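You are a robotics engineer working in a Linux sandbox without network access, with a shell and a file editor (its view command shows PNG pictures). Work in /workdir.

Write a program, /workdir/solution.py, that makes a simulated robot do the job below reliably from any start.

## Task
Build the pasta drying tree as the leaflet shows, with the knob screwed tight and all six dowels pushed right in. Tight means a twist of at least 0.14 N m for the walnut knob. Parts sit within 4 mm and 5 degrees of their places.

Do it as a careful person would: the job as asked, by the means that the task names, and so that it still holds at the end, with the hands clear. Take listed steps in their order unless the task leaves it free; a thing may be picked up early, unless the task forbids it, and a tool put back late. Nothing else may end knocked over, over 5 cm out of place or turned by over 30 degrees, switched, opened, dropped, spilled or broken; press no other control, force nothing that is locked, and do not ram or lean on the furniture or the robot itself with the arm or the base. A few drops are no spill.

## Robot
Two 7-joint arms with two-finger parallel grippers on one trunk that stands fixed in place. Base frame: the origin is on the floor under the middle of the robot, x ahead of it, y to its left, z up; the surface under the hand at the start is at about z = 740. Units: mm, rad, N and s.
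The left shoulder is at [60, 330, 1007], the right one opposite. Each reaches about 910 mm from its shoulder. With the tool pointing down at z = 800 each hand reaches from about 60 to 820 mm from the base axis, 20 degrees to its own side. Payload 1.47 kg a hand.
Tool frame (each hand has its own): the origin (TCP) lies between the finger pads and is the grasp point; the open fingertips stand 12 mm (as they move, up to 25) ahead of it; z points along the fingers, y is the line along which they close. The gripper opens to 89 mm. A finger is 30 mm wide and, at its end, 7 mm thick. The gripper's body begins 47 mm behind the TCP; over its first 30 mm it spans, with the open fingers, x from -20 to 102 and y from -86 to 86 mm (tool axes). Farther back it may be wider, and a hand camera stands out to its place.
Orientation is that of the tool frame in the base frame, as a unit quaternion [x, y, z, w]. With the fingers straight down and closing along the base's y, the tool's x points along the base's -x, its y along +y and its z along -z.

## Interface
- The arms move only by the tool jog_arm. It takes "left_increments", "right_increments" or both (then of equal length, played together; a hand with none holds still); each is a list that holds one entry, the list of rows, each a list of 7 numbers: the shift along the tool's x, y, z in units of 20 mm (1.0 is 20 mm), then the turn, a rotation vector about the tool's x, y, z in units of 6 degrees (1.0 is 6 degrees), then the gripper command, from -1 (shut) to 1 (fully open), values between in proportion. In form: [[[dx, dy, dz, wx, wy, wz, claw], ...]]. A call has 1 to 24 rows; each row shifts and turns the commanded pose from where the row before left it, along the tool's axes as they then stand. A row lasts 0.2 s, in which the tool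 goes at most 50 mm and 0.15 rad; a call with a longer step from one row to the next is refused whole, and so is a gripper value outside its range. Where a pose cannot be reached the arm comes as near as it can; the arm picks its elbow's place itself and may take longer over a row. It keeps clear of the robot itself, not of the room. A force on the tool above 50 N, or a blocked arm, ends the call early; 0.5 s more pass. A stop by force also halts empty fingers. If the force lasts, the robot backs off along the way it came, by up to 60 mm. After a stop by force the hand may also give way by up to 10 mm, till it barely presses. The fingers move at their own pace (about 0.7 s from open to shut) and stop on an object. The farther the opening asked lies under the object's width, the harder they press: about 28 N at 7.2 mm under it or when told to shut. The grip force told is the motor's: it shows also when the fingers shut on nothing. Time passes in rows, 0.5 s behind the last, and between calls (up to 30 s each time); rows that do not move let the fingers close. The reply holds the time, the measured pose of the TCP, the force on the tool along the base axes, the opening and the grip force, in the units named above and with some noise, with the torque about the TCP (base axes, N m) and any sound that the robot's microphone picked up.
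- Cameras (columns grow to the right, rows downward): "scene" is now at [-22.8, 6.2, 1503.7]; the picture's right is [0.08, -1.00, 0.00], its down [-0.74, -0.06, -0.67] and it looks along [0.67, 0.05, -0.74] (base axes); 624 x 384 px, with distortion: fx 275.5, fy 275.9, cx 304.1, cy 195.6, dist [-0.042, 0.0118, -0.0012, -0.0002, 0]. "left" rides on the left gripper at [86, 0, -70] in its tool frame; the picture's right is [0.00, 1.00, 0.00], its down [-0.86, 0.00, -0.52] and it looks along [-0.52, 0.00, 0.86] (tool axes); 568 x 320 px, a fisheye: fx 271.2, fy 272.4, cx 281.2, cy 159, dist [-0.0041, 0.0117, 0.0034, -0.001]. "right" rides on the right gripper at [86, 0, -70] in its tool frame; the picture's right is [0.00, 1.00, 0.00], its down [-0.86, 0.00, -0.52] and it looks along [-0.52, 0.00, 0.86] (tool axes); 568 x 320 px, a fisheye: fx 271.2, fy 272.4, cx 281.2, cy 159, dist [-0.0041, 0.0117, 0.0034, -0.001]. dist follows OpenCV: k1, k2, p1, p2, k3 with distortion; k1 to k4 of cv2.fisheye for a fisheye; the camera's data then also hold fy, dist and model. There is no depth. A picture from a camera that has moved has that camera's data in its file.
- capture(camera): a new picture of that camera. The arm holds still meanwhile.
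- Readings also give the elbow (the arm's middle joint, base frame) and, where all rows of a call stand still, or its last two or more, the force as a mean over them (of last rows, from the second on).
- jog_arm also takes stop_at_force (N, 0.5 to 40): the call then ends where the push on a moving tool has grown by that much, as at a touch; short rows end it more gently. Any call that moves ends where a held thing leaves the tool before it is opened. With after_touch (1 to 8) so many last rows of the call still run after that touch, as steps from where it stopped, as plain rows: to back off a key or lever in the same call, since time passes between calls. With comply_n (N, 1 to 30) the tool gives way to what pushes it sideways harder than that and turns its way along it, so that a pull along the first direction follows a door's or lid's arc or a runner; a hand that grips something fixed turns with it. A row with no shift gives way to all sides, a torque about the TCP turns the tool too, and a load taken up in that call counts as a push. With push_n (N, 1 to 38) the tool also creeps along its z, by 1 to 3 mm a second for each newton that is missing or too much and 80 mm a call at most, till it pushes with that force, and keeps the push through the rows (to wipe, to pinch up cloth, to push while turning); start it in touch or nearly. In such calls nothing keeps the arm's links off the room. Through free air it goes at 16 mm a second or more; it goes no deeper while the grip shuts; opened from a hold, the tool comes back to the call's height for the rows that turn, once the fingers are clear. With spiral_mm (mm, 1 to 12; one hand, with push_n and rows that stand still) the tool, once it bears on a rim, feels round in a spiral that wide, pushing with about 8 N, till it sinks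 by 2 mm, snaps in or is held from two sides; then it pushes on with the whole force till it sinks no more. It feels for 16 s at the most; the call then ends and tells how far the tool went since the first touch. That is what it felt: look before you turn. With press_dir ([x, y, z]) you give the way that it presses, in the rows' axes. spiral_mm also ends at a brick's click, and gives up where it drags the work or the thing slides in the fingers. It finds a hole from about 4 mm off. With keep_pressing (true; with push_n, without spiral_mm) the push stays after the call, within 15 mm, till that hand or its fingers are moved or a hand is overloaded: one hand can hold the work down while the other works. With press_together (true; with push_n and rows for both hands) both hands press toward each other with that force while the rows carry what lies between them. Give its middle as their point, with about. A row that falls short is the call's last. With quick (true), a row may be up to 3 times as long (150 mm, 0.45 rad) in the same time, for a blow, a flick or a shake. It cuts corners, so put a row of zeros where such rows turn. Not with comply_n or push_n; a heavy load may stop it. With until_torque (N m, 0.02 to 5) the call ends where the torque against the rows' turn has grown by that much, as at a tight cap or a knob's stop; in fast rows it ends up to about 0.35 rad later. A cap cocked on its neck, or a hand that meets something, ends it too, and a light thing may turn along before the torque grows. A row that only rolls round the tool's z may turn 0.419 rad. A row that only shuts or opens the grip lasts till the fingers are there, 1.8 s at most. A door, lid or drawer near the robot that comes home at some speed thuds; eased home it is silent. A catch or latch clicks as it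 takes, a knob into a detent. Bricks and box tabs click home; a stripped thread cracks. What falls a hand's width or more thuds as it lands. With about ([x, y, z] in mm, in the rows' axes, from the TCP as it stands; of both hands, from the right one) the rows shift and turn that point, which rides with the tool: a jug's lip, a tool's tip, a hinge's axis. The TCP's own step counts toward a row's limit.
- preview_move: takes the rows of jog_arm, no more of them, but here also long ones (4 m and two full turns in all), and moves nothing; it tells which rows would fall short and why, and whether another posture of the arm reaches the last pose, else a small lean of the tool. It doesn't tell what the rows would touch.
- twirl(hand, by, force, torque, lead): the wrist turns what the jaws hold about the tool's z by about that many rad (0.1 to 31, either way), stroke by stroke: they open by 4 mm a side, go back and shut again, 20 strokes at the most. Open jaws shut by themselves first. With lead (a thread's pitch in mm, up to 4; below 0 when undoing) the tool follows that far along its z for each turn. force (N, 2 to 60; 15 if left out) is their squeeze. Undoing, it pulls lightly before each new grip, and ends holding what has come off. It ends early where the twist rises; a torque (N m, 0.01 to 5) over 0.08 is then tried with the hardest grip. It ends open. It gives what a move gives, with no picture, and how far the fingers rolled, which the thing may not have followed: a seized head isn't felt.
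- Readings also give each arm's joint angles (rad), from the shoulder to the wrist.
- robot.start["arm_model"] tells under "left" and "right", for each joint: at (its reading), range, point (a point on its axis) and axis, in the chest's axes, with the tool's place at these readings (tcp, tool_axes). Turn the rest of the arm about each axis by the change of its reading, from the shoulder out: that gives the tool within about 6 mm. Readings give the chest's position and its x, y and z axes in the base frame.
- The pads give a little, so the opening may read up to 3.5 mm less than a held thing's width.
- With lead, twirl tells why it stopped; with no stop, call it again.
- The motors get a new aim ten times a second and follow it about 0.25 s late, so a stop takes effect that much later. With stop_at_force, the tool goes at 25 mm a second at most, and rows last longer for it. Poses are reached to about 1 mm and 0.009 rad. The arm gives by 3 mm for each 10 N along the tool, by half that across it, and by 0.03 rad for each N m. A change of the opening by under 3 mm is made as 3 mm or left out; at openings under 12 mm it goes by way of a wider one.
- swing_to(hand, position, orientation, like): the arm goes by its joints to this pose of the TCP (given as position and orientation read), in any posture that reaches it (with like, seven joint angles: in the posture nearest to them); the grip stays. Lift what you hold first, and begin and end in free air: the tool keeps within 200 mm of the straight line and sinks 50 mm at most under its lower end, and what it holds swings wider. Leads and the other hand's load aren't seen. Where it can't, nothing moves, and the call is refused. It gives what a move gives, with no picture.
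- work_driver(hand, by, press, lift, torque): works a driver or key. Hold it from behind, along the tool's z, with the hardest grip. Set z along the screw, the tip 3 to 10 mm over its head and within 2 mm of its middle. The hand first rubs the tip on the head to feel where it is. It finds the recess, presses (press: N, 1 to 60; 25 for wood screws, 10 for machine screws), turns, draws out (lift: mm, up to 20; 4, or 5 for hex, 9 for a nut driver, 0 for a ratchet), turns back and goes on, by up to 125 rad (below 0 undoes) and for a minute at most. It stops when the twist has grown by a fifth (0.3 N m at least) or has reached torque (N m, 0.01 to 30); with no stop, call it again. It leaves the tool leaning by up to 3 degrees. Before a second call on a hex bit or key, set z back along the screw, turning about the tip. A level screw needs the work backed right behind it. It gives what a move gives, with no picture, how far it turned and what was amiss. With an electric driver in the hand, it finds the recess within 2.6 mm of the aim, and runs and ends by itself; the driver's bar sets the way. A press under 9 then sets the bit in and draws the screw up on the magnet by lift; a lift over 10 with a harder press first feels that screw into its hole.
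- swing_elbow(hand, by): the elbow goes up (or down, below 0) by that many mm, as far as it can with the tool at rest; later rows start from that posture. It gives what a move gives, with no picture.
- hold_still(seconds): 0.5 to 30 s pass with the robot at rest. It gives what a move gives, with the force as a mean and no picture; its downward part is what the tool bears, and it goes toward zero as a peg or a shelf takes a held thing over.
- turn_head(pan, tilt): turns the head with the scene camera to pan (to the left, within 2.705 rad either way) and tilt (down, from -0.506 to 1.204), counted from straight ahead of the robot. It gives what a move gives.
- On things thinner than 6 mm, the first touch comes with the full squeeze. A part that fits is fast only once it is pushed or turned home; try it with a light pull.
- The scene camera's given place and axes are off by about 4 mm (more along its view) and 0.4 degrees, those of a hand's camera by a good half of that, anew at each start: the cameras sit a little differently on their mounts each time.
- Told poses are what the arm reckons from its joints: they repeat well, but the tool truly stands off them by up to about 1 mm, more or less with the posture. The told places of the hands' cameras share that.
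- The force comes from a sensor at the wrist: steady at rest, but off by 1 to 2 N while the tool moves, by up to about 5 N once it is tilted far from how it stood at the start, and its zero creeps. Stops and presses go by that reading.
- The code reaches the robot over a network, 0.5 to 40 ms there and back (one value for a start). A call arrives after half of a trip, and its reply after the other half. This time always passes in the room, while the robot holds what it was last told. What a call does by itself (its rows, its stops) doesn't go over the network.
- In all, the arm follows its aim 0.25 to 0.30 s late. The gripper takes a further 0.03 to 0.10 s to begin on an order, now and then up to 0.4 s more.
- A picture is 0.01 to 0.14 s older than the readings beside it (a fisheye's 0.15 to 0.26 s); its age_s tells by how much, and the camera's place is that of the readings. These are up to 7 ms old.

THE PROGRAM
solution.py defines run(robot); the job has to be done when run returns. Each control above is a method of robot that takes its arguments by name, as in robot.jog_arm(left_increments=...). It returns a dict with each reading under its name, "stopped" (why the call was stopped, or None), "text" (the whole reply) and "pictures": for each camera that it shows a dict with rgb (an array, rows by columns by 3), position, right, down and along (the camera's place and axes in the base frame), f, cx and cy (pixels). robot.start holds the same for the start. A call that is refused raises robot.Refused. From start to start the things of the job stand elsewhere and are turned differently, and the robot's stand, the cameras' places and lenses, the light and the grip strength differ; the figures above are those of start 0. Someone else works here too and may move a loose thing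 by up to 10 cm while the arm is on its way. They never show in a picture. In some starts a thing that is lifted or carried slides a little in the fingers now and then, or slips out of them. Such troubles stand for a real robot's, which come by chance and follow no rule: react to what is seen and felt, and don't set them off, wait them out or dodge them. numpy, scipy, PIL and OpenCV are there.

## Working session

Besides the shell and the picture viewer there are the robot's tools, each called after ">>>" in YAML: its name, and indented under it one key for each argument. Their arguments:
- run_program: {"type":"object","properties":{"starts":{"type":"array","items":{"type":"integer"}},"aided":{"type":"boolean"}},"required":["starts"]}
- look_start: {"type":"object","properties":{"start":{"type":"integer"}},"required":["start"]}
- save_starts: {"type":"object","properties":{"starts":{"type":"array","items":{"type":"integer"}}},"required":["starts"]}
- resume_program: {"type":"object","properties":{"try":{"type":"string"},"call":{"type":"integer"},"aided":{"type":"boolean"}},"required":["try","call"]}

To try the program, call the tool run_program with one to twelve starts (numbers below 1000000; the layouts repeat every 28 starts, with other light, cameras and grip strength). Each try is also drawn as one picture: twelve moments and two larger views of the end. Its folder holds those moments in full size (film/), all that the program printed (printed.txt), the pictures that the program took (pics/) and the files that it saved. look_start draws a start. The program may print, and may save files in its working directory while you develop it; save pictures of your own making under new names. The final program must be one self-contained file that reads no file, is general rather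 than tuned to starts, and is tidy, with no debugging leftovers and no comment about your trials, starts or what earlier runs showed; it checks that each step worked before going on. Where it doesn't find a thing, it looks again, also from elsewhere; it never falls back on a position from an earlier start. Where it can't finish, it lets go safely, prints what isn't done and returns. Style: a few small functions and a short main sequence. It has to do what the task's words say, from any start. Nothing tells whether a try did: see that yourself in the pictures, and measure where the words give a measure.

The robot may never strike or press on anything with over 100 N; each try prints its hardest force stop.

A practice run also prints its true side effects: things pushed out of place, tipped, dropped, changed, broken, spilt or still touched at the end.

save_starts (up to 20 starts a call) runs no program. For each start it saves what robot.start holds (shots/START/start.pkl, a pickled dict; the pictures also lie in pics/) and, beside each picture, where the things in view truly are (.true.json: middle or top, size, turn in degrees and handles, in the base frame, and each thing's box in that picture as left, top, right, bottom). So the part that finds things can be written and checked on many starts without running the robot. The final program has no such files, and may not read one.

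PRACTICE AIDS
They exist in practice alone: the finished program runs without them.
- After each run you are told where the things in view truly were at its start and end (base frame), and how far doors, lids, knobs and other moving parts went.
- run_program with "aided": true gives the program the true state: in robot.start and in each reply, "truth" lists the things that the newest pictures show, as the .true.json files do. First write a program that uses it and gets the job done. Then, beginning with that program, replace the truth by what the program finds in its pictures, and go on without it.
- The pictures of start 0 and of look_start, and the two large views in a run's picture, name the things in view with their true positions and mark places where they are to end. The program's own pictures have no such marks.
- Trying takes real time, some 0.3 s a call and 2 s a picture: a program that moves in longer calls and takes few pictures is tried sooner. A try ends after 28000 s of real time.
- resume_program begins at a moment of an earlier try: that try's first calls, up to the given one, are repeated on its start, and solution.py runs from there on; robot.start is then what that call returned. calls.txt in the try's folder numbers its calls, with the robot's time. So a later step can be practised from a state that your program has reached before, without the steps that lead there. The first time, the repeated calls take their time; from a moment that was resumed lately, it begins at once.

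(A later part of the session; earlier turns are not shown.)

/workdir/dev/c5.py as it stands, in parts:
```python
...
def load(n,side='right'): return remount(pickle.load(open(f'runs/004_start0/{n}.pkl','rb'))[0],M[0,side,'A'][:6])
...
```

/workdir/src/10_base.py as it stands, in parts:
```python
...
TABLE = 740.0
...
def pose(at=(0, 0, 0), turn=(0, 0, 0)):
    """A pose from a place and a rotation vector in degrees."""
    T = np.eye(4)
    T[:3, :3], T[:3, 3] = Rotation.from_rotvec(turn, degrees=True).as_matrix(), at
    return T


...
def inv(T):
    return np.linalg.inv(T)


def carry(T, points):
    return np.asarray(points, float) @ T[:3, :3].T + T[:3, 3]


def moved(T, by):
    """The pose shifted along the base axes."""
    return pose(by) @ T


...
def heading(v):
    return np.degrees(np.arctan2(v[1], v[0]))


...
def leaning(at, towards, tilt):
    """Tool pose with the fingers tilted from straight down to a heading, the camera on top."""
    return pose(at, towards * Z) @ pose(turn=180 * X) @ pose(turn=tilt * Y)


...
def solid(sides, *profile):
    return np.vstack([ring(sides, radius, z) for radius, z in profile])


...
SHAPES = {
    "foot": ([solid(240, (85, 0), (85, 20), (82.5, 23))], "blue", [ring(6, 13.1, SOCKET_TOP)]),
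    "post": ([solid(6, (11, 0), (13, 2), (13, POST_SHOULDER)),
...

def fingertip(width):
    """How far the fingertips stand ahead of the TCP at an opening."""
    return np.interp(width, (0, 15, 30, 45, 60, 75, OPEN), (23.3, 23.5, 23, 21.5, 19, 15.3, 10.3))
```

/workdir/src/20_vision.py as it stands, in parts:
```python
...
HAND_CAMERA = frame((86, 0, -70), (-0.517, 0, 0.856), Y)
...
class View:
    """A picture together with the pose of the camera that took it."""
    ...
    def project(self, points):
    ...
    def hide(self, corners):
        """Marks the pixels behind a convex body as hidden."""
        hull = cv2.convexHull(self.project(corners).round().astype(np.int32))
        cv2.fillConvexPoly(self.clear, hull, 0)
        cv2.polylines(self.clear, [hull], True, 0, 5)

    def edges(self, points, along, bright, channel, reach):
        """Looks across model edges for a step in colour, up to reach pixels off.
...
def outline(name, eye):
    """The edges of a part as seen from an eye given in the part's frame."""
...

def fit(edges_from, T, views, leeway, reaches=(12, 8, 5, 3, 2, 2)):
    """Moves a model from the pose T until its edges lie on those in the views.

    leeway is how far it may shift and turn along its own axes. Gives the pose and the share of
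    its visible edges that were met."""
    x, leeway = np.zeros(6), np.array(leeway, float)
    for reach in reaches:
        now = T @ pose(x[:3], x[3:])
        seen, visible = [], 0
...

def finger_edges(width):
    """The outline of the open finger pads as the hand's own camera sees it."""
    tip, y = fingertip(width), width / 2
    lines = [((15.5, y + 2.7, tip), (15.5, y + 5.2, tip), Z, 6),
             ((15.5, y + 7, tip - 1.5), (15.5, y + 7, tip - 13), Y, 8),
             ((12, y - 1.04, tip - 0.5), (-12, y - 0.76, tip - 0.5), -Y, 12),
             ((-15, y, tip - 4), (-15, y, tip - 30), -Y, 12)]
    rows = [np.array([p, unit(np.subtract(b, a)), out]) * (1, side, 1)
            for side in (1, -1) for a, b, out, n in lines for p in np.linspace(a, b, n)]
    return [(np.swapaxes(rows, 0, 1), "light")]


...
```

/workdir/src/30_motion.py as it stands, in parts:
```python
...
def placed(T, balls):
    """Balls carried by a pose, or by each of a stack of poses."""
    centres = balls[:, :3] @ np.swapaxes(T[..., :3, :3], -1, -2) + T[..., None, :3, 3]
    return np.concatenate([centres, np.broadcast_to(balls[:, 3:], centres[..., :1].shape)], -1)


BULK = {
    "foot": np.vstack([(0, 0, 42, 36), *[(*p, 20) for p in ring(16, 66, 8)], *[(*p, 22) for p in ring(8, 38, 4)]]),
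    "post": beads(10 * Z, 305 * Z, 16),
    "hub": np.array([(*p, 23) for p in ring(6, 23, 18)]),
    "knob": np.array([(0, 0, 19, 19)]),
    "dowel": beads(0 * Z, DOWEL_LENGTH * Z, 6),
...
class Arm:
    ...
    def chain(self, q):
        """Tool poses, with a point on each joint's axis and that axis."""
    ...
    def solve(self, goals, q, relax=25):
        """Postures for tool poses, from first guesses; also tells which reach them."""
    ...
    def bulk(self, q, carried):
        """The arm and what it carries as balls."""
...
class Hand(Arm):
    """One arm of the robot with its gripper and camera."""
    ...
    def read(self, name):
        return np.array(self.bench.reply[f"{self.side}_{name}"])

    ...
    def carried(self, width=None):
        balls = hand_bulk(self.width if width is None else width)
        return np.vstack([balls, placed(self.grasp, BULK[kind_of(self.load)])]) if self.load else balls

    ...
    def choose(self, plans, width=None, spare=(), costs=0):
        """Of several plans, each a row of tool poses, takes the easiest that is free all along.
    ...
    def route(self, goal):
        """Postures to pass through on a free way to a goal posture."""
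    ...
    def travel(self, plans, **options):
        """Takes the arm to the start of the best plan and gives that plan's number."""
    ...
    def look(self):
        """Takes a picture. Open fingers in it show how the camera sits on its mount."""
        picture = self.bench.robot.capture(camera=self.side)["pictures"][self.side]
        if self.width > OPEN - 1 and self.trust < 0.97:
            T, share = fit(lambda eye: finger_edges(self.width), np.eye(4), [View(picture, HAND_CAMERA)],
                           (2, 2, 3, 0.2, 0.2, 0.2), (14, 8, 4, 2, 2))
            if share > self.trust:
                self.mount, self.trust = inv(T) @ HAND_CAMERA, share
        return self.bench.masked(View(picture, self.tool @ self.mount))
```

```bash
cd /workdir && grep -n "^\[" runs/005_start0/printed.txt; python - <<'EOF'
import re
p='/workdir/src/10_base.py'; s=open(p).read()
s=s.replace("solid(240, (85, 0), (85, 20), (82.5, 23))","solid(240, (83, 0), (84.7, 3), (84.7, 20), (84, 22.6), (82.5, 24.8), (79.5, 26))")
s=s.replace('''def fingertip(width):''','''def kind_of(name):
    return name.split()[0]


def fingertip(width):''')
open(p,'w').write(s)
p='/workdir/src/20_vision.py'; s=open(p).read()
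a=s.index("def fit(edges_from"); b=s.index("def finger_edges")
s=s[:a]+'''def fit(edges_from, T, views, about, leeway, reaches):
    """Moves a model from the pose T until its edges lie on those in the views.

    leeway is how far it may shift and turn along the axes of the pose about; reaches are the search
    widths in pixels, round by round. Gives the pose and the share of its visible edges that were met."""
    x, leeway, rest = np.zeros(6), np.array(leeway, float), inv(about) @ T
    model = lambda x: about @ pose(x[:3], x[3:]) @ rest
    for reach in reaches:
        now, seen, visible = model(x), [], 0
        for view in views:
            for (points, along, bright), channel in edges_from(carry(inv(now), view.camera[:3, 3])):
                found, normal, in_view, good = view.edges(
                    carry(now, points), along @ now[:3, :3].T, bright @ now[:3, :3].T, channel, reach)
                seen.append((view, points[good], found[good], normal[good]))
                visible += in_view.sum()
        if visible < 12:
            return T, 0.0

        def misses(x):
            now = model(x)
            return np.concatenate([((view.project(carry(now, points)) - found) * normal).sum(1)
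                                   for view, points, found, normal in seen])

        miss = misses(x)
        slope = np.column_stack([(misses(x + d) - miss) / 0.01 for d in 0.01 * np.eye(6)])
        step = np.zeros(6)
        for spread in max(reach, 3) * np.array([1, 0.5, 0.3, 0.2, 0.2, 0.2]):
            weight = 1 / (1 + ((miss + slope @ step) / spread) ** 2) ** 2 / (1 + spread ** 2)
            step = -np.linalg.solve(slope.T * weight @ slope + np.diag(leeway ** -2),
                                    slope.T * weight @ miss + x / leeway ** 2)
        x = x + step
    return model(x), (np.abs(misses(x)) < 1).sum() / visible


def fit_part(name, T, views, about, leeway, reaches=(12, 8, 5, 3, 2, 2)):
    return fit(lambda eye: outline(kind_of(name), eye), T, views, about, leeway, reaches)


'''+s[b:]
open(p,'w').write(s)
p='/workdir/src/30_motion.py'; s=open(p).read()
s=s.replace('''[View(picture, HAND_CAMERA)],
                           (2, 2''','''[View(picture, HAND_CAMERA)],
                           np.eye(4), (2, 2''')
open(p,'w').write(s)
EOF
cat > src/40_bench.py <<'EOF'


# ---------------------------------------------------------------- the things on the table

class Bench:
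    """The robot's hands, and where the things on its table are believed to be."""

    def __init__(self, robot):
        self.robot, self.reply = robot, robot.start
        self.left, self.right = Hand(self, "left"), Hand(self, "right")
        self.parts, self.top = {}, None
        self.leaflet = pose((760, 0, TABLE))

    def call(self, control, **arguments):
        self.reply = getattr(self.robot, control)(**arguments)
        return self.reply

    def inside(self, place):
        """How far a place lies within the table's edge."""
        return cv2.pointPolygonTest(self.top, (float(place[0]), float(place[1])), True)

    def gap(self, hand, balls, spare=()):
        """For each set of balls, the least distance to the room, the parts and the other arm."""
        other = self.left if hand is self.right else self.right
        things = np.vstack([other.bulk(other.read("joint angles")[None], other.carried())[0]]
                           + [placed(T, BULK[kind_of(name)]) for name, T in self.parts.items()
                              if name not in (*spare, hand.load, other.load)])
        centres, radii = balls[..., :3], balls[..., 3]
        squares = (centres ** 2).sum(-1)[..., None] - 2 * centres @ things[:, :3].T + (things[:, :3] ** 2).sum(1)
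        u, v, w = np.moveaxis(carry(inv(self.leaflet), centres), -1, 0)
        gaps = [(np.sqrt(np.abs(squares)) - things[:, 3]).min(-1), w + 6,
                np.max([0.34 * w - 0.94 * u, np.abs(v) - 220, w - 275], 0),
                np.maximum(800 - np.abs(centres[..., 1]), w - 200)]
        return (np.min(gaps, 0) - radii).min(-1)

    def masked(self, view):
        """The view with the fingers of both hands marked as hidden."""
        for hand in (self.left, self.right):
            y, tip = hand.width / 2, fingertip(hand.width)
            pad = product((-16, 16), (y - 1, y + 8), (tip, tip - 40))
            link = [*product((-16, 16), (y + 3, y + 17), (tip - 26, tip - 42)),
                    *product((-20, 20), (12, 55), (-75, -60))]
            for corners, side in product((list(pad), link), (1, -1)):
                view.hide(carry(hand.tool, np.multiply(corners, (1, side, 1))))
        return view
EOF
cat > dev/e5.py <<'EOF'

import pickle
def run(robot):
    b=Bench(robot); log=[]
    for h,s in ((b.left,1),(b.right,-1)):
        h.travel([[leaning((330,s*620,1080),s*45,30)]])
    b.call('turn_head',pan=0,tilt=0.85)
    r=robot.capture(camera='scene'); truth=r['truth']
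    def keep(tag,v): log.append(dict(tag=tag,pic=v.lens,camera=v.camera,clear=v.clear,reply={k:x for k,x in b.reply.items() if k!='pictures'}))
    keep('scene',View(r['pictures']['scene']))
    T={t['name']:t for t in truth}; print([t['name'] for t in truth])
    for name,key in (('knob','walnut knob'),('hub','six-sided hub'),('post','beech post'),('foot','marble foot'),('dowels','dowel rest')):
        h=b.left if name=='dowels' else b.right
        if key not in T: continue
        c=np.array(T[key]['centre'],float)
        a=heading(c-h.shoulder)
        plans=[]
        for tilt in (35,45,55):
            P=leaning((0,0,0),a,tilt); plans.append([moved(P,c-(P@HAND_CAMERA)[:3,2]*230-(P@HAND_CAMERA)[:3,3])])
        try:
            if name=='dowels': b.right.travel([[leaning((330,-620,1080),-45,30)]])
            h.travel(plans,costs=np.arange(3)*.2); keep(name,h.look())
        except Trouble as e: print(name,e)
    pickle.dump((log,truth),open('log.pkl','wb'))
EOF
cat src/*.py dev/e5.py > solution.py; python - <<'EOF'
exec(open('/workdir/dev/load.py').read())
import time
class R: start=pickle.load(open('/workdir/shots/0/start.pkl','rb'))
b=Bench(R)
for h in (b.left,b.right):
    print(h.chain(h.read('joint angles')[None])[0][0]-h.tool)
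    s=1 if h is b.left else -1
    t=time.time(); c=h.choose([[leaning((330,s*620,1080),s*45,30)]]); print(c,time.time()-t); print(h.route(c[1]),time.time()-t)
EOF
```

```text
85:[-0.5, 1.1, 0.3]
111:[0.4, -1.0, -14.4]
113:[0.0, 0.2, -15.3] [0.0, -0.01, -0.01]
115:[0.3, 0.5, -14.4] [-0.04, 0.0, 0.03]
117:[0.3, -0.6, -14.5] [0.04, 0.04, 0.0]
119:[-1.6, -1.3, -10.4] [0.29, 0.23, 0.24]
121:[0.9, 0.0, -13.5] [0.12, -0.04, 0.03]
[[ 0.    0.   -0.   -0.43]
 [ 0.   -0.    0.    0.7 ]
 [ 0.    0.    0.    0.16]
 [ 0.    0.    0.    0.  ]]
(np.int64(0), array([-0.64, -0.69, -0.16,  2.51, -0.14,  0.8 ,  0.07])) 0.010916948318481445
[array([-0.64, -0.69, -0.16,  2.51, -0.14,  0.8 ,  0.07])] 0.01374053955078125
[[ 0.   -0.    0.    0.2 ]
 [-0.   -0.   -0.    0.07]
 [-0.   -0.    0.   -0.16]
 [ 0.    0.    0.    0.  ]]
(np.int64(0), array([-0.64, -0.69, -0.16,  2.51, -0.14,  0.8 ,  0.07])) 0.010104179382324219
[array([-0.64, -0.69, -0.16,  2.51, -0.14,  0.8 ,  0.07])] 0.012804985046386719
```

>>> run_program:
  starts: [0,1,2,3,4,5,6,7,8,9,10,11]
  aided: true

```text
start 0: the program ran to its end; ended at 31 s after 26 calls; force stops 0; side effects: none; picture: runs/007_start0/film.png
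truly, at the start (base frame, mm): marble foot middle [598.0, 57.0, 772.0], turned -100.0 degrees; beech post middle [647.0, -217.0, 753.0], turned 102.0 degrees; six-sided hub middle [780.0, -83.0, 758.0], turned 51.0 degrees; birch dowel middle [562.0, 335.0, 757.0], turned -5.0 degrees; birch dowel middle [602.0, 332.0, 757.0], turned -5.0 degrees; birch dowel middle [642.0, 328.0, 757.0], turned -5.0 degrees; birch dowel middle [683.0, 325.0, 757.0], turned 175.0 degrees; birch dowel middle [721.0, 321.0, 757.0], turned -5.0 degrees; birch dowel middle [761.0, 318.0, 757.0], turned -5.0 degrees; walnut knob middle [734.0, -250.0, 758.0], turned -46.0 degrees; dowel rest middle [662.0, 326.0, 748.0], turned -95.0 degrees
truly, at the end (base frame, mm): marble foot middle [598.0, 57.0, 772.0], turned -100.0 degrees; beech post middle [647.0, -217.0, 753.0], turned 102.0 degrees; six-sided hub middle [780.0, -83.0, 758.0], turned 51.0 degrees; birch dowel middle [562.0, 335.0, 757.0], turned -5.0 degrees; birch dowel middle [602.0, 332.0, 757.0], turned -5.0 degrees; birch dowel middle [642.0, 328.0, 757.0], turned -5.0 degrees; birch dowel middle [683.0, 325.0, 757.0], turned 175.0 degrees; birch dowel middle [721.0, 321.0, 757.0], turned -5.0 degrees; birch dowel middle [761.0, 318.0, 757.0], turned -5.0 degrees; walnut knob middle [734.0, -250.0, 758.0], turned -46.0 degrees; dowel rest middle [662.0, 326.0, 748.0], turned -95.0 degrees; pasta drying tree leaflet middle [993.0, 3.0, 873.0], turned -97.0 degrees
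['marble foot', 'beech post', 'six-sided hub', 'birch dowel', 'birch dowel', 'birch dowel', 'birch dowel', 'birch dowel', 'birch dowel', 'walnut knob']

start 1: the program ran to its end; ended at 29 s after 25 calls; force stops 0; side effects: none; picture: runs/007_start1/film.png
truly, at the start (base frame, mm): marble foot middle [739.0, -99.0, 772.0], turned -106.0 degrees; beech post middle [605.0, -378.0, 753.0], turned 99.0 degrees; six-sided hub middle [538.0, -117.0, 758.0], turned 71.0 degrees; birch dowel middle [569.0, 215.0, 757.0], turned 18.0 degrees; birch dowel middle [607.0, 227.0, 757.0], turned 18.0 degrees; birch dowel middle [645.0, 239.0, 757.0], turned 18.0 degrees; birch dowel middle [684.0, 252.0, 757.0], turned -162.0 degrees; birch dowel middle [721.0, 264.0, 757.0], turned 18.0 degrees; birch dowel middle [759.0, 276.0, 757.0], turned 18.0 degrees; walnut knob middle [687.0, -361.0, 758.0], turned -29.0 degrees
truly, at the end (base frame, mm): marble foot middle [739.0, -99.0, 772.0], turned -106.0 degrees; beech post middle [605.0, -378.0, 753.0], turned 99.0 degrees; six-sided hub middle [538.0, -117.0, 758.0], turned 71.0 degrees; birch dowel middle [569.0, 215.0, 757.0], turned 18.0 degrees; birch dowel middle [607.0, 227.0, 757.0], turned 18.0 degrees; birch dowel middle [645.0, 239.0, 757.0], turned 18.0 degrees; birch dowel middle [684.0, 252.0, 757.0], turned -162.0 degrees; birch dowel middle [721.0, 264.0, 757.0], turned 18.0 degrees; birch dowel middle [759.0, 276.0, 757.0], turned 18.0 degrees; walnut knob middle [687.0, -361.0, 758.0], turned -29.0 degrees; pasta drying tree leaflet middle [1016.0, -8.0, 873.0], turned -93.0 degrees; dowel rest middle [665.0, 245.0, 748.0], turned -72.0 degrees
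['marble foot', 'beech post', 'six-sided hub', 'birch dowel', 'birch dowel', 'birch dowel', 'birch dowel', 'birch dowel', 'birch dowel', 'walnut knob']

start 2: the program ran to its end; ended at 28 s after 26 calls; force stops 0; side effects: none; picture: runs/007_start2/film.png
truly, at the start (base frame, mm): marble foot middle [627.0, -56.0, 772.0], turned -87.0 degrees; beech post middle [610.0, -445.0, 753.0], turned 108.0 degrees; six-sided hub middle [760.0, -340.0, 758.0], turned 20.0 degrees; birch dowel middle [499.0, 172.0, 757.0], turned 11.0 degrees; birch dowel middle [538.0, 180.0, 757.0], turned 11.0 degrees; birch dowel middle [577.0, 187.0, 757.0], turned 11.0 degrees; birch dowel middle [618.0, 195.0, 757.0], turned -169.0 degrees; birch dowel middle [656.0, 202.0, 757.0], turned 11.0 degrees; birch dowel middle [695.0, 209.0, 757.0], turned 11.0 degrees; walnut knob middle [748.0, -191.0, 758.0], turned 55.0 degrees; dowel rest middle [598.0, 191.0, 748.0], turned -79.0 degrees
truly, at the end (base frame, mm): marble foot middle [627.0, -56.0, 772.0], turned -87.0 degrees; beech post middle [610.0, -445.0, 753.0], turned 108.0 degrees; six-sided hub middle [760.0, -340.0, 758.0], turned 20.0 degrees; birch dowel middle [499.0, 172.0, 757.0], turned 11.0 degrees; birch dowel middle [538.0, 180.0, 757.0], turned 11.0 degrees; birch dowel middle [577.0, 187.0, 757.0], turned 11.0 degrees; birch dowel middle [618.0, 195.0, 757.0], turned -169.0 degrees; birch dowel middle [656.0, 202.0, 757.0], turned 11.0 degrees; birch dowel middle [695.0, 209.0, 757.0], turned 11.0 degrees; walnut knob middle [748.0, -191.0, 758.0], turned 55.0 degrees; dowel rest middle [598.0, 191.0, 748.0], turned -79.0 degrees; pasta drying tree leaflet middle [985.0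, -148.0, 873.0], turned -89.0 degrees
['marble foot', 'beech post', 'six-sided hub', 'birch dowel', 'birch dowel', 'birch dowel', 'birch dowel', 'birch dowel', 'birch dowel', 'walnut knob']

start 3: the program ran to its end; ended at 27 s after 25 calls; force stops 0; side effects: none; picture: runs/007_start3/film.png
truly, at the start (base frame, mm): marble foot middle [626.0, -81.0, 772.0], turned 169.0 degrees; beech post middle [596.0, -411.0, 753.0], turned 73.0 degrees; six-sided hub middle [736.0, -305.0, 758.0], turned -71.0 degrees; birch dowel middle [544.0, 193.0, 757.0], turned -11.0 degrees; birch dowel middle [583.0, 185.0, 757.0], turned -11.0 degrees; birch dowel middle [622.0, 177.0, 757.0], turned -11.0 degrees; birch dowel middle [663.0, 169.0, 757.0], turned 169.0 degrees; birch dowel middle [701.0, 161.0, 757.0], turned -11.0 degrees; birch dowel middle [740.0, 153.0, 757.0], turned -11.0 degrees; walnut knob middle [695.0, -418.0, 758.0], turned -162.0 degrees; dowel rest middle [643.0, 173.0, 748.0], turned -101.0 degrees
truly, at the end (base frame, mm): marble foot middle [626.0, -81.0, 772.0], turned 169.0 degrees; beech post middle [596.0, -411.0, 753.0], turned 73.0 degrees; six-sided hub middle [736.0, -305.0, 758.0], turned -71.0 degrees; birch dowel middle [544.0, 193.0, 757.0], turned -11.0 degrees; birch dowel middle [583.0, 185.0, 757.0], turned -11.0 degrees; birch dowel middle [622.0, 177.0, 757.0], turned -11.0 degrees; birch dowel middle [663.0, 169.0, 757.0], turned 169.0 degrees; birch dowel middle [701.0, 161.0, 757.0], turned -11.0 degrees; birch dowel middle [740.0, 153.0, 757.0], turned -11.0 degrees; walnut knob middle [695.0, -418.0, 758.0], turned -162.0 degrees; dowel rest middle [643.0, 173.0, 748.0], turned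 -101.0 degrees; pasta drying tree leaflet middle [995.0, -132.0, 873.0], turned -96.0 degrees
['marble foot', 'beech post', 'six-sided hub', 'birch dowel', 'birch dowel', 'birch dowel', 'birch dowel', 'birch dowel', 'birch dowel', 'walnut knob']

start 4: the program ran to its end; ended at 24 s after 22 calls; force stops 0; side effects: none; picture: runs/007_start4/film.png
truly, at the start (base frame, mm): marble foot middle [590.0, -36.0, 772.0], turned 173.0 degrees; beech post middle [438.0, -254.0, 753.0], turned 87.0 degrees; six-sided hub middle [601.0, -215.0, 758.0], turned -16.0 degrees; birch dowel middle [520.0, 258.0, 757.0], turned -20.0 degrees; birch dowel middle [558.0, 244.0, 757.0], turned -20.0 degrees; birch dowel middle [595.0, 230.0, 757.0], turned -20.0 degrees; birch dowel middle [634.0, 215.0, 757.0], turned 160.0 degrees; birch dowel middle [670.0, 202.0, 757.0], turned -20.0 degrees; birch dowel middle [708.0, 188.0, 757.0], turned -20.0 degrees; walnut knob middle [726.0, -320.0, 758.0], turned 82.0 degrees; dowel rest middle [615.0, 223.0, 748.0], turned -110.0 degrees
truly, at the end (base frame, mm): marble foot middle [590.0, -36.0, 772.0], turned 173.0 degrees; beech post middle [438.0, -254.0, 753.0], turned 87.0 degrees; six-sided hub middle [601.0, -215.0, 758.0], turned -16.0 degrees; birch dowel middle [520.0, 258.0, 757.0], turned -20.0 degrees; birch dowel middle [558.0, 244.0, 757.0], turned -20.0 degrees; birch dowel middle [595.0, 230.0, 757.0], turned -20.0 degrees; birch dowel middle [634.0, 215.0, 757.0], turned 160.0 degrees; birch dowel middle [670.0, 202.0, 757.0], turned -20.0 degrees; birch dowel middle [708.0, 188.0, 757.0], turned -20.0 degrees; walnut knob middle [726.0, -320.0, 758.0], turned 82.0 degrees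; dowel rest middle [615.0, 223.0, 748.0], turned -110.0 degrees; pasta drying tree leaflet middle [923.0, -126.0, 873.0], turned -103.0 degrees
['marble foot', 'beech post', 'six-sided hub', 'birch dowel', 'birch dowel', 'birch dowel', 'birch dowel', 'birch dowel', 'birch dowel', 'walnut knob']
post the right hand cannot get there

start 5: the program ran to its end; ended at 29 s after 25 calls; force stops 0; side effects: none; picture: runs/007_start5/film.png
truly, at the start (base frame, mm): marble foot middle [673.0, -29.0, 772.0], turned 128.0 degrees; beech post middle [501.0, -276.0, 753.0], turned 84.0 degrees; six-sided hub middle [668.0, -355.0, 758.0], turned 6.0 degrees; birch dowel middle [541.0, 233.0, 757.0], turned 15.0 degrees; birch dowel middle [580.0, 243.0, 757.0], turned 15.0 degrees; birch dowel middle [618.0, 253.0, 757.0], turned 15.0 degrees; birch dowel middle [658.0, 264.0, 757.0], turned -165.0 degrees; birch dowel middle [696.0, 274.0, 757.0], turned 15.0 degrees; birch dowel middle [734.0, 284.0, 757.0], turned 15.0 degrees; walnut knob middle [770.0, -211.0, 758.0], turned 47.0 degrees; dowel rest middle [638.0, 258.0, 748.0], turned -75.0 degrees
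truly, at the end (base frame, mm): marble foot middle [673.0, -29.0, 772.0], turned 128.0 degrees; beech post middle [501.0, -276.0, 753.0], turned 84.0 degrees; six-sided hub middle [668.0, -355.0, 758.0], turned 6.0 degrees; birch dowel middle [541.0, 233.0, 757.0], turned 15.0 degrees; birch dowel middle [580.0, 243.0, 757.0], turned 15.0 degrees; birch dowel middle [618.0, 253.0, 757.0], turned 15.0 degrees; birch dowel middle [658.0, 264.0, 757.0], turned -165.0 degrees; birch dowel middle [696.0, 274.0, 757.0], turned 15.0 degrees; birch dowel middle [734.0, 284.0, 757.0], turned 15.0 degrees; walnut knob middle [770.0, -211.0, 758.0], turned 47.0 degrees; dowel rest middle [638.0, 258.0, 748.0], turned -75.0 degrees; pasta drying tree leaflet middle [981.0, -48.0, 873.0], turned -80.0 degrees
['marble foot', 'beech post', 'six-sided hub', 'birch dowel', 'birch dowel', 'birch dowel', 'birch dowel', 'birch dowel', 'birch dowel', 'walnut knob']

start 6: the program ran to its end; ended at 26 s after 22 calls; force stops 0; side effects: none; picture: runs/007_start6/film.png
truly, at the start (base frame, mm): marble foot middle [607.0, -19.0, 772.0], turned 12.0 degrees; beech post middle [441.0, -352.0, 753.0], turned 89.0 degrees; six-sided hub middle [681.0, -181.0, 758.0], turned 93.0 degrees; birch dowel middle [438.0, 300.0, 757.0], turned -10.0 degrees; birch dowel middle [478.0, 294.0, 757.0], turned -10.0 degrees; birch dowel middle [517.0, 287.0, 757.0], turned -10.0 degrees; birch dowel middle [558.0, 280.0, 757.0], turned 170.0 degrees; birch dowel middle [596.0, 273.0, 757.0], turned -10.0 degrees; birch dowel middle [635.0, 266.0, 757.0], turned -10.0 degrees; walnut knob middle [710.0, -279.0, 758.0], turned -157.0 degrees; dowel rest middle [537.0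, 283.0, 748.0], turned -100.0 degrees
truly, at the end (base frame, mm): marble foot middle [607.0, -19.0, 772.0], turned 12.0 degrees; beech post middle [441.0, -352.0, 753.0], turned 89.0 degrees; six-sided hub middle [681.0, -181.0, 758.0], turned 93.0 degrees; birch dowel middle [438.0, 300.0, 757.0], turned -10.0 degrees; birch dowel middle [478.0, 294.0, 757.0], turned -10.0 degrees; birch dowel middle [517.0, 287.0, 757.0], turned -10.0 degrees; birch dowel middle [558.0, 280.0, 757.0], turned 170.0 degrees; birch dowel middle [596.0, 273.0, 757.0], turned -10.0 degrees; birch dowel middle [635.0, 266.0, 757.0], turned -10.0 degrees; walnut knob middle [710.0, -279.0, 758.0], turned -157.0 degrees; pasta drying tree leaflet middle [901.0, -55.0, 873.0], turned -89.0 degrees; dowel rest middle [537.0, 283.0, 748.0], turned -100.0 degrees
['marble foot', 'beech post', 'six-sided hub', 'birch dowel', 'birch dowel', 'birch dowel', 'birch dowel', 'birch dowel', 'birch dowel', 'walnut knob']
post the right hand cannot get there

start 7: the program ran to its end; ended at 27 s after 23 calls; force stops 0; side effects: none; picture: runs/007_start7/film.png
truly, at the start (base frame, mm): marble foot middle [688.0, 64.0, 772.0], turned 154.0 degrees; beech post middle [420.0, -115.0, 753.0], turned 89.0 degrees; six-sided hub middle [469.0, 153.0, 758.0], turned -175.0 degrees; birch dowel middle [568.0, 425.0, 757.0], turned -30.0 degrees; birch dowel middle [603.0, 405.0, 757.0], turned -30.0 degrees; birch dowel middle [637.0, 386.0, 757.0], turned -30.0 degrees; birch dowel middle [673.0, 365.0, 757.0], turned 150.0 degrees; birch dowel middle [707.0, 346.0, 757.0], turned -30.0 degrees; birch dowel middle [742.0, 326.0, 757.0], turned -30.0 degrees; walnut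 knob middle [622.0, -250.0, 758.0], turned 87.0 degrees; dowel rest middle [655.0, 375.0, 748.0], turned -120.0 degrees
truly, at the end (base frame, mm): marble foot middle [688.0, 64.0, 772.0], turned 154.0 degrees; beech post middle [420.0, -115.0, 753.0], turned 89.0 degrees; six-sided hub middle [469.0, 153.0, 758.0], turned -175.0 degrees; birch dowel middle [568.0, 425.0, 757.0], turned -30.0 degrees; birch dowel middle [603.0, 405.0, 757.0], turned -30.0 degrees; birch dowel middle [637.0, 386.0, 757.0], turned -30.0 degrees; birch dowel middle [673.0, 365.0, 757.0], turned 150.0 degrees; birch dowel middle [707.0, 346.0, 757.0], turned -30.0 degrees; birch dowel middle [742.0, 326.0, 757.0], turned -30.0 degrees; walnut knob middle [622.0, -250.0, 758.0], turned 87.0 degrees; pasta drying tree leaflet middle [971.0, 93.0, 873.0], turned -88.0 degrees; dowel rest middle [655.0, 375.0, 748.0], turned -120.0 degrees
['marble foot', 'beech post', 'six-sided hub', 'birch dowel', 'birch dowel', 'birch dowel', 'birch dowel', 'birch dowel', 'birch dowel', 'walnut knob']
post the right hand cannot get there

start 8: the program ran to its end; ended at 28 s after 25 calls; force stops 0; side effects: none; picture: runs/007_start8/film.png
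truly, at the start (base frame, mm): marble foot middle [604.0, 85.0, 772.0], turned -55.0 degrees; beech post middle [498.0, -207.0, 753.0], turned 80.0 degrees; six-sided hub middle [654.0, -344.0, 758.0], turned 112.0 degrees; birch dowel middle [506.0, 342.0, 757.0], turned 10.0 degrees; birch dowel middle [545.0, 349.0, 757.0], turned 10.0 degrees; birch dowel middle [585.0, 356.0, 757.0], turned 10.0 degrees; birch dowel middle [625.0, 364.0, 757.0], turned -170.0 degrees; birch dowel middle [663.0, 371.0, 757.0], turned 10.0 degrees; birch dowel middle [703.0, 378.0, 757.0], turned 10.0 degrees; walnut knob middle [708.0, -247.0, 758.0], turned -85.0 degrees
truly, at the end (base frame, mm): marble foot middle [604.0, 85.0, 772.0], turned -55.0 degrees; beech post middle [498.0, -207.0, 753.0], turned 80.0 degrees; six-sided hub middle [654.0, -344.0, 758.0], turned 112.0 degrees; birch dowel middle [506.0, 342.0, 757.0], turned 10.0 degrees; birch dowel middle [545.0, 349.0, 757.0], turned 10.0 degrees; birch dowel middle [585.0, 356.0, 757.0], turned 10.0 degrees; birch dowel middle [625.0, 364.0, 757.0], turned -170.0 degrees; birch dowel middle [663.0, 371.0, 757.0], turned 10.0 degrees; birch dowel middle [703.0, 378.0, 757.0], turned 10.0 degrees; walnut knob middle [708.0, -247.0, 758.0], turned -85.0 degrees; pasta drying tree leaflet middle [901.0, 82.0, 873.0], turned -77.0 degrees; dowel rest middle [605.0, 360.0, 748.0], turned -80.0 degrees
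['marble foot', 'beech post', 'six-sided hub', 'birch dowel', 'birch dowel', 'birch dowel', 'birch dowel', 'birch dowel', 'birch dowel', 'walnut knob']

start 9: the program ran to its end; ended at 28 s after 25 calls; force stops 0; side effects: none; picture: runs/007_start9/film.png
truly, at the start (base frame, mm): marble foot middle [612.0, -107.0, 772.0], turned -119.0 degrees; beech post middle [480.0, -441.0, 753.0], turned 79.0 degrees; six-sided hub middle [659.0, -292.0, 758.0], turned 10.0 degrees; birch dowel middle [510.0, 157.0, 757.0], turned 5.0 degrees; birch dowel middle [550.0, 160.0, 757.0], turned 5.0 degrees; birch dowel middle [590.0, 164.0, 757.0], turned 5.0 degrees; birch dowel middle [631.0, 167.0, 757.0], turned -175.0 degrees; birch dowel middle [669.0, 171.0, 757.0], turned 5.0 degrees; birch dowel middle [709.0, 174.0, 757.0], turned 5.0 degrees; walnut knob middle [773.0, -355.0, 758.0], turned -78.0 degrees; dowel rest middle [610.0, 166.0, 748.0], turned -85.0 degrees
truly, at the end (base frame, mm): marble foot middle [612.0, -107.0, 772.0], turned -119.0 degrees; beech post middle [480.0, -441.0, 753.0], turned 79.0 degrees; six-sided hub middle [659.0, -292.0, 758.0], turned 10.0 degrees; birch dowel middle [510.0, 157.0, 757.0], turned 5.0 degrees; birch dowel middle [550.0, 160.0, 757.0], turned 5.0 degrees; birch dowel middle [590.0, 164.0, 757.0], turned 5.0 degrees; birch dowel middle [631.0, 167.0, 757.0], turned -175.0 degrees; birch dowel middle [669.0, 171.0, 757.0], turned 5.0 degrees; birch dowel middle [709.0, 174.0, 757.0], turned 5.0 degrees; walnut knob middle [773.0, -355.0, 758.0], turned -78.0 degrees; dowel rest middle [610.0, 166.0, 748.0], turned -85.0 degrees; pasta drying tree leaflet middle [944.0, -232.0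, 873.0], turned -86.0 degrees
['marble foot', 'beech post', 'six-sided hub', 'birch dowel', 'birch dowel', 'birch dowel', 'birch dowel', 'birch dowel', 'birch dowel', 'walnut knob']

start 10: the program ran to its end; ended at 25 s after 22 calls; force stops 0; side effects: none; picture: runs/007_start10/film.png
truly, at the start (base frame, mm): marble foot middle [435.0, 24.0, 772.0], turned 3.0 degrees; beech post middle [469.0, -276.0, 753.0], turned 101.0 degrees; six-sided hub middle [684.0, -312.0, 758.0], turned -122.0 degrees; birch dowel middle [455.0, 311.0, 757.0], turned -31.0 degrees; birch dowel middle [489.0, 290.0, 757.0], turned -31.0 degrees; birch dowel middle [523.0, 269.0, 757.0], turned -31.0 degrees; birch dowel middle [559.0, 247.0, 757.0], turned 149.0 degrees; birch dowel middle [592.0, 227.0, 757.0], turned -31.0 degrees; birch dowel middle [626.0, 206.0, 757.0], turned -31.0 degrees; walnut knob middle [643.0, -43.0, 758.0], turned -173.0 degrees; dowel rest middle [541.0, 258.0, 748.0], turned -121.0 degrees
truly, at the end (base frame, mm): marble foot middle [435.0, 24.0, 772.0], turned 3.0 degrees; beech post middle [469.0, -276.0, 753.0], turned 101.0 degrees; six-sided hub middle [684.0, -312.0, 758.0], turned -122.0 degrees; birch dowel middle [455.0, 311.0, 757.0], turned -31.0 degrees; birch dowel middle [489.0, 290.0, 757.0], turned -31.0 degrees; birch dowel middle [523.0, 269.0, 757.0], turned -31.0 degrees; birch dowel middle [559.0, 247.0, 757.0], turned 149.0 degrees; birch dowel middle [592.0, 227.0, 757.0], turned -31.0 degrees; birch dowel middle [626.0, 206.0, 757.0], turned -31.0 degrees; walnut knob middle [643.0, -43.0, 758.0], turned -173.0 degrees; dowel rest middle [541.0, 258.0, 748.0], turned -121.0 degrees
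['marble foot', 'beech post', 'six-sided hub', 'birch dowel', 'birch dowel', 'birch dowel', 'birch dowel', 'birch dowel', 'birch dowel', 'walnut knob']
post the right hand cannot get there

start 11: the program ran to its end; ended at 26 s after 25 calls; force stops 0; side effects: none; picture: runs/007_start11/film.png
truly, at the start (base frame, mm): marble foot middle [682.0, -94.0, 772.0], turned 9.0 degrees; beech post middle [549.0, -405.0, 753.0], turned 98.0 degrees; six-sided hub middle [685.0, -339.0, 758.0], turned 51.0 degrees; birch dowel middle [499.0, 142.0, 757.0], turned 7.0 degrees; birch dowel middle [538.0, 147.0, 757.0], turned 7.0 degrees; birch dowel middle [578.0, 152.0, 757.0], turned 7.0 degrees; birch dowel middle [619.0, 157.0, 757.0], turned -173.0 degrees; birch dowel middle [657.0, 161.0, 757.0], turned 7.0 degrees; birch dowel middle [697.0, 166.0, 757.0], turned 7.0 degrees; walnut knob middle [708.0, -475.0, 758.0], turned -35.0 degrees; dowel rest middle [599.0, 154.0, 748.0], turned -83.0 degrees
truly, at the end (base frame, mm): marble foot middle [682.0, -94.0, 772.0], turned 9.0 degrees; beech post middle [549.0, -405.0, 753.0], turned 98.0 degrees; six-sided hub middle [685.0, -339.0, 758.0], turned 51.0 degrees; birch dowel middle [499.0, 142.0, 757.0], turned 7.0 degrees; birch dowel middle [538.0, 147.0, 757.0], turned 7.0 degrees; birch dowel middle [578.0, 152.0, 757.0], turned 7.0 degrees; birch dowel middle [619.0, 157.0, 757.0], turned -173.0 degrees; birch dowel middle [657.0, 161.0, 757.0], turned 7.0 degrees; birch dowel middle [697.0, 166.0, 757.0], turned 7.0 degrees; walnut knob middle [708.0, -475.0, 758.0], turned -35.0 degrees; dowel rest middle [599.0, 154.0, 748.0], turned -83.0 degrees; pasta drying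 tree leaflet middle [971.0, -46.0, 873.0], turned -98.0 degrees
['marble foot', 'beech post', 'six-sided hub', 'birch dowel', 'birch dowel', 'birch dowel', 'birch dowel', 'birch dowel', 'birch dowel', 'walnut knob']
```

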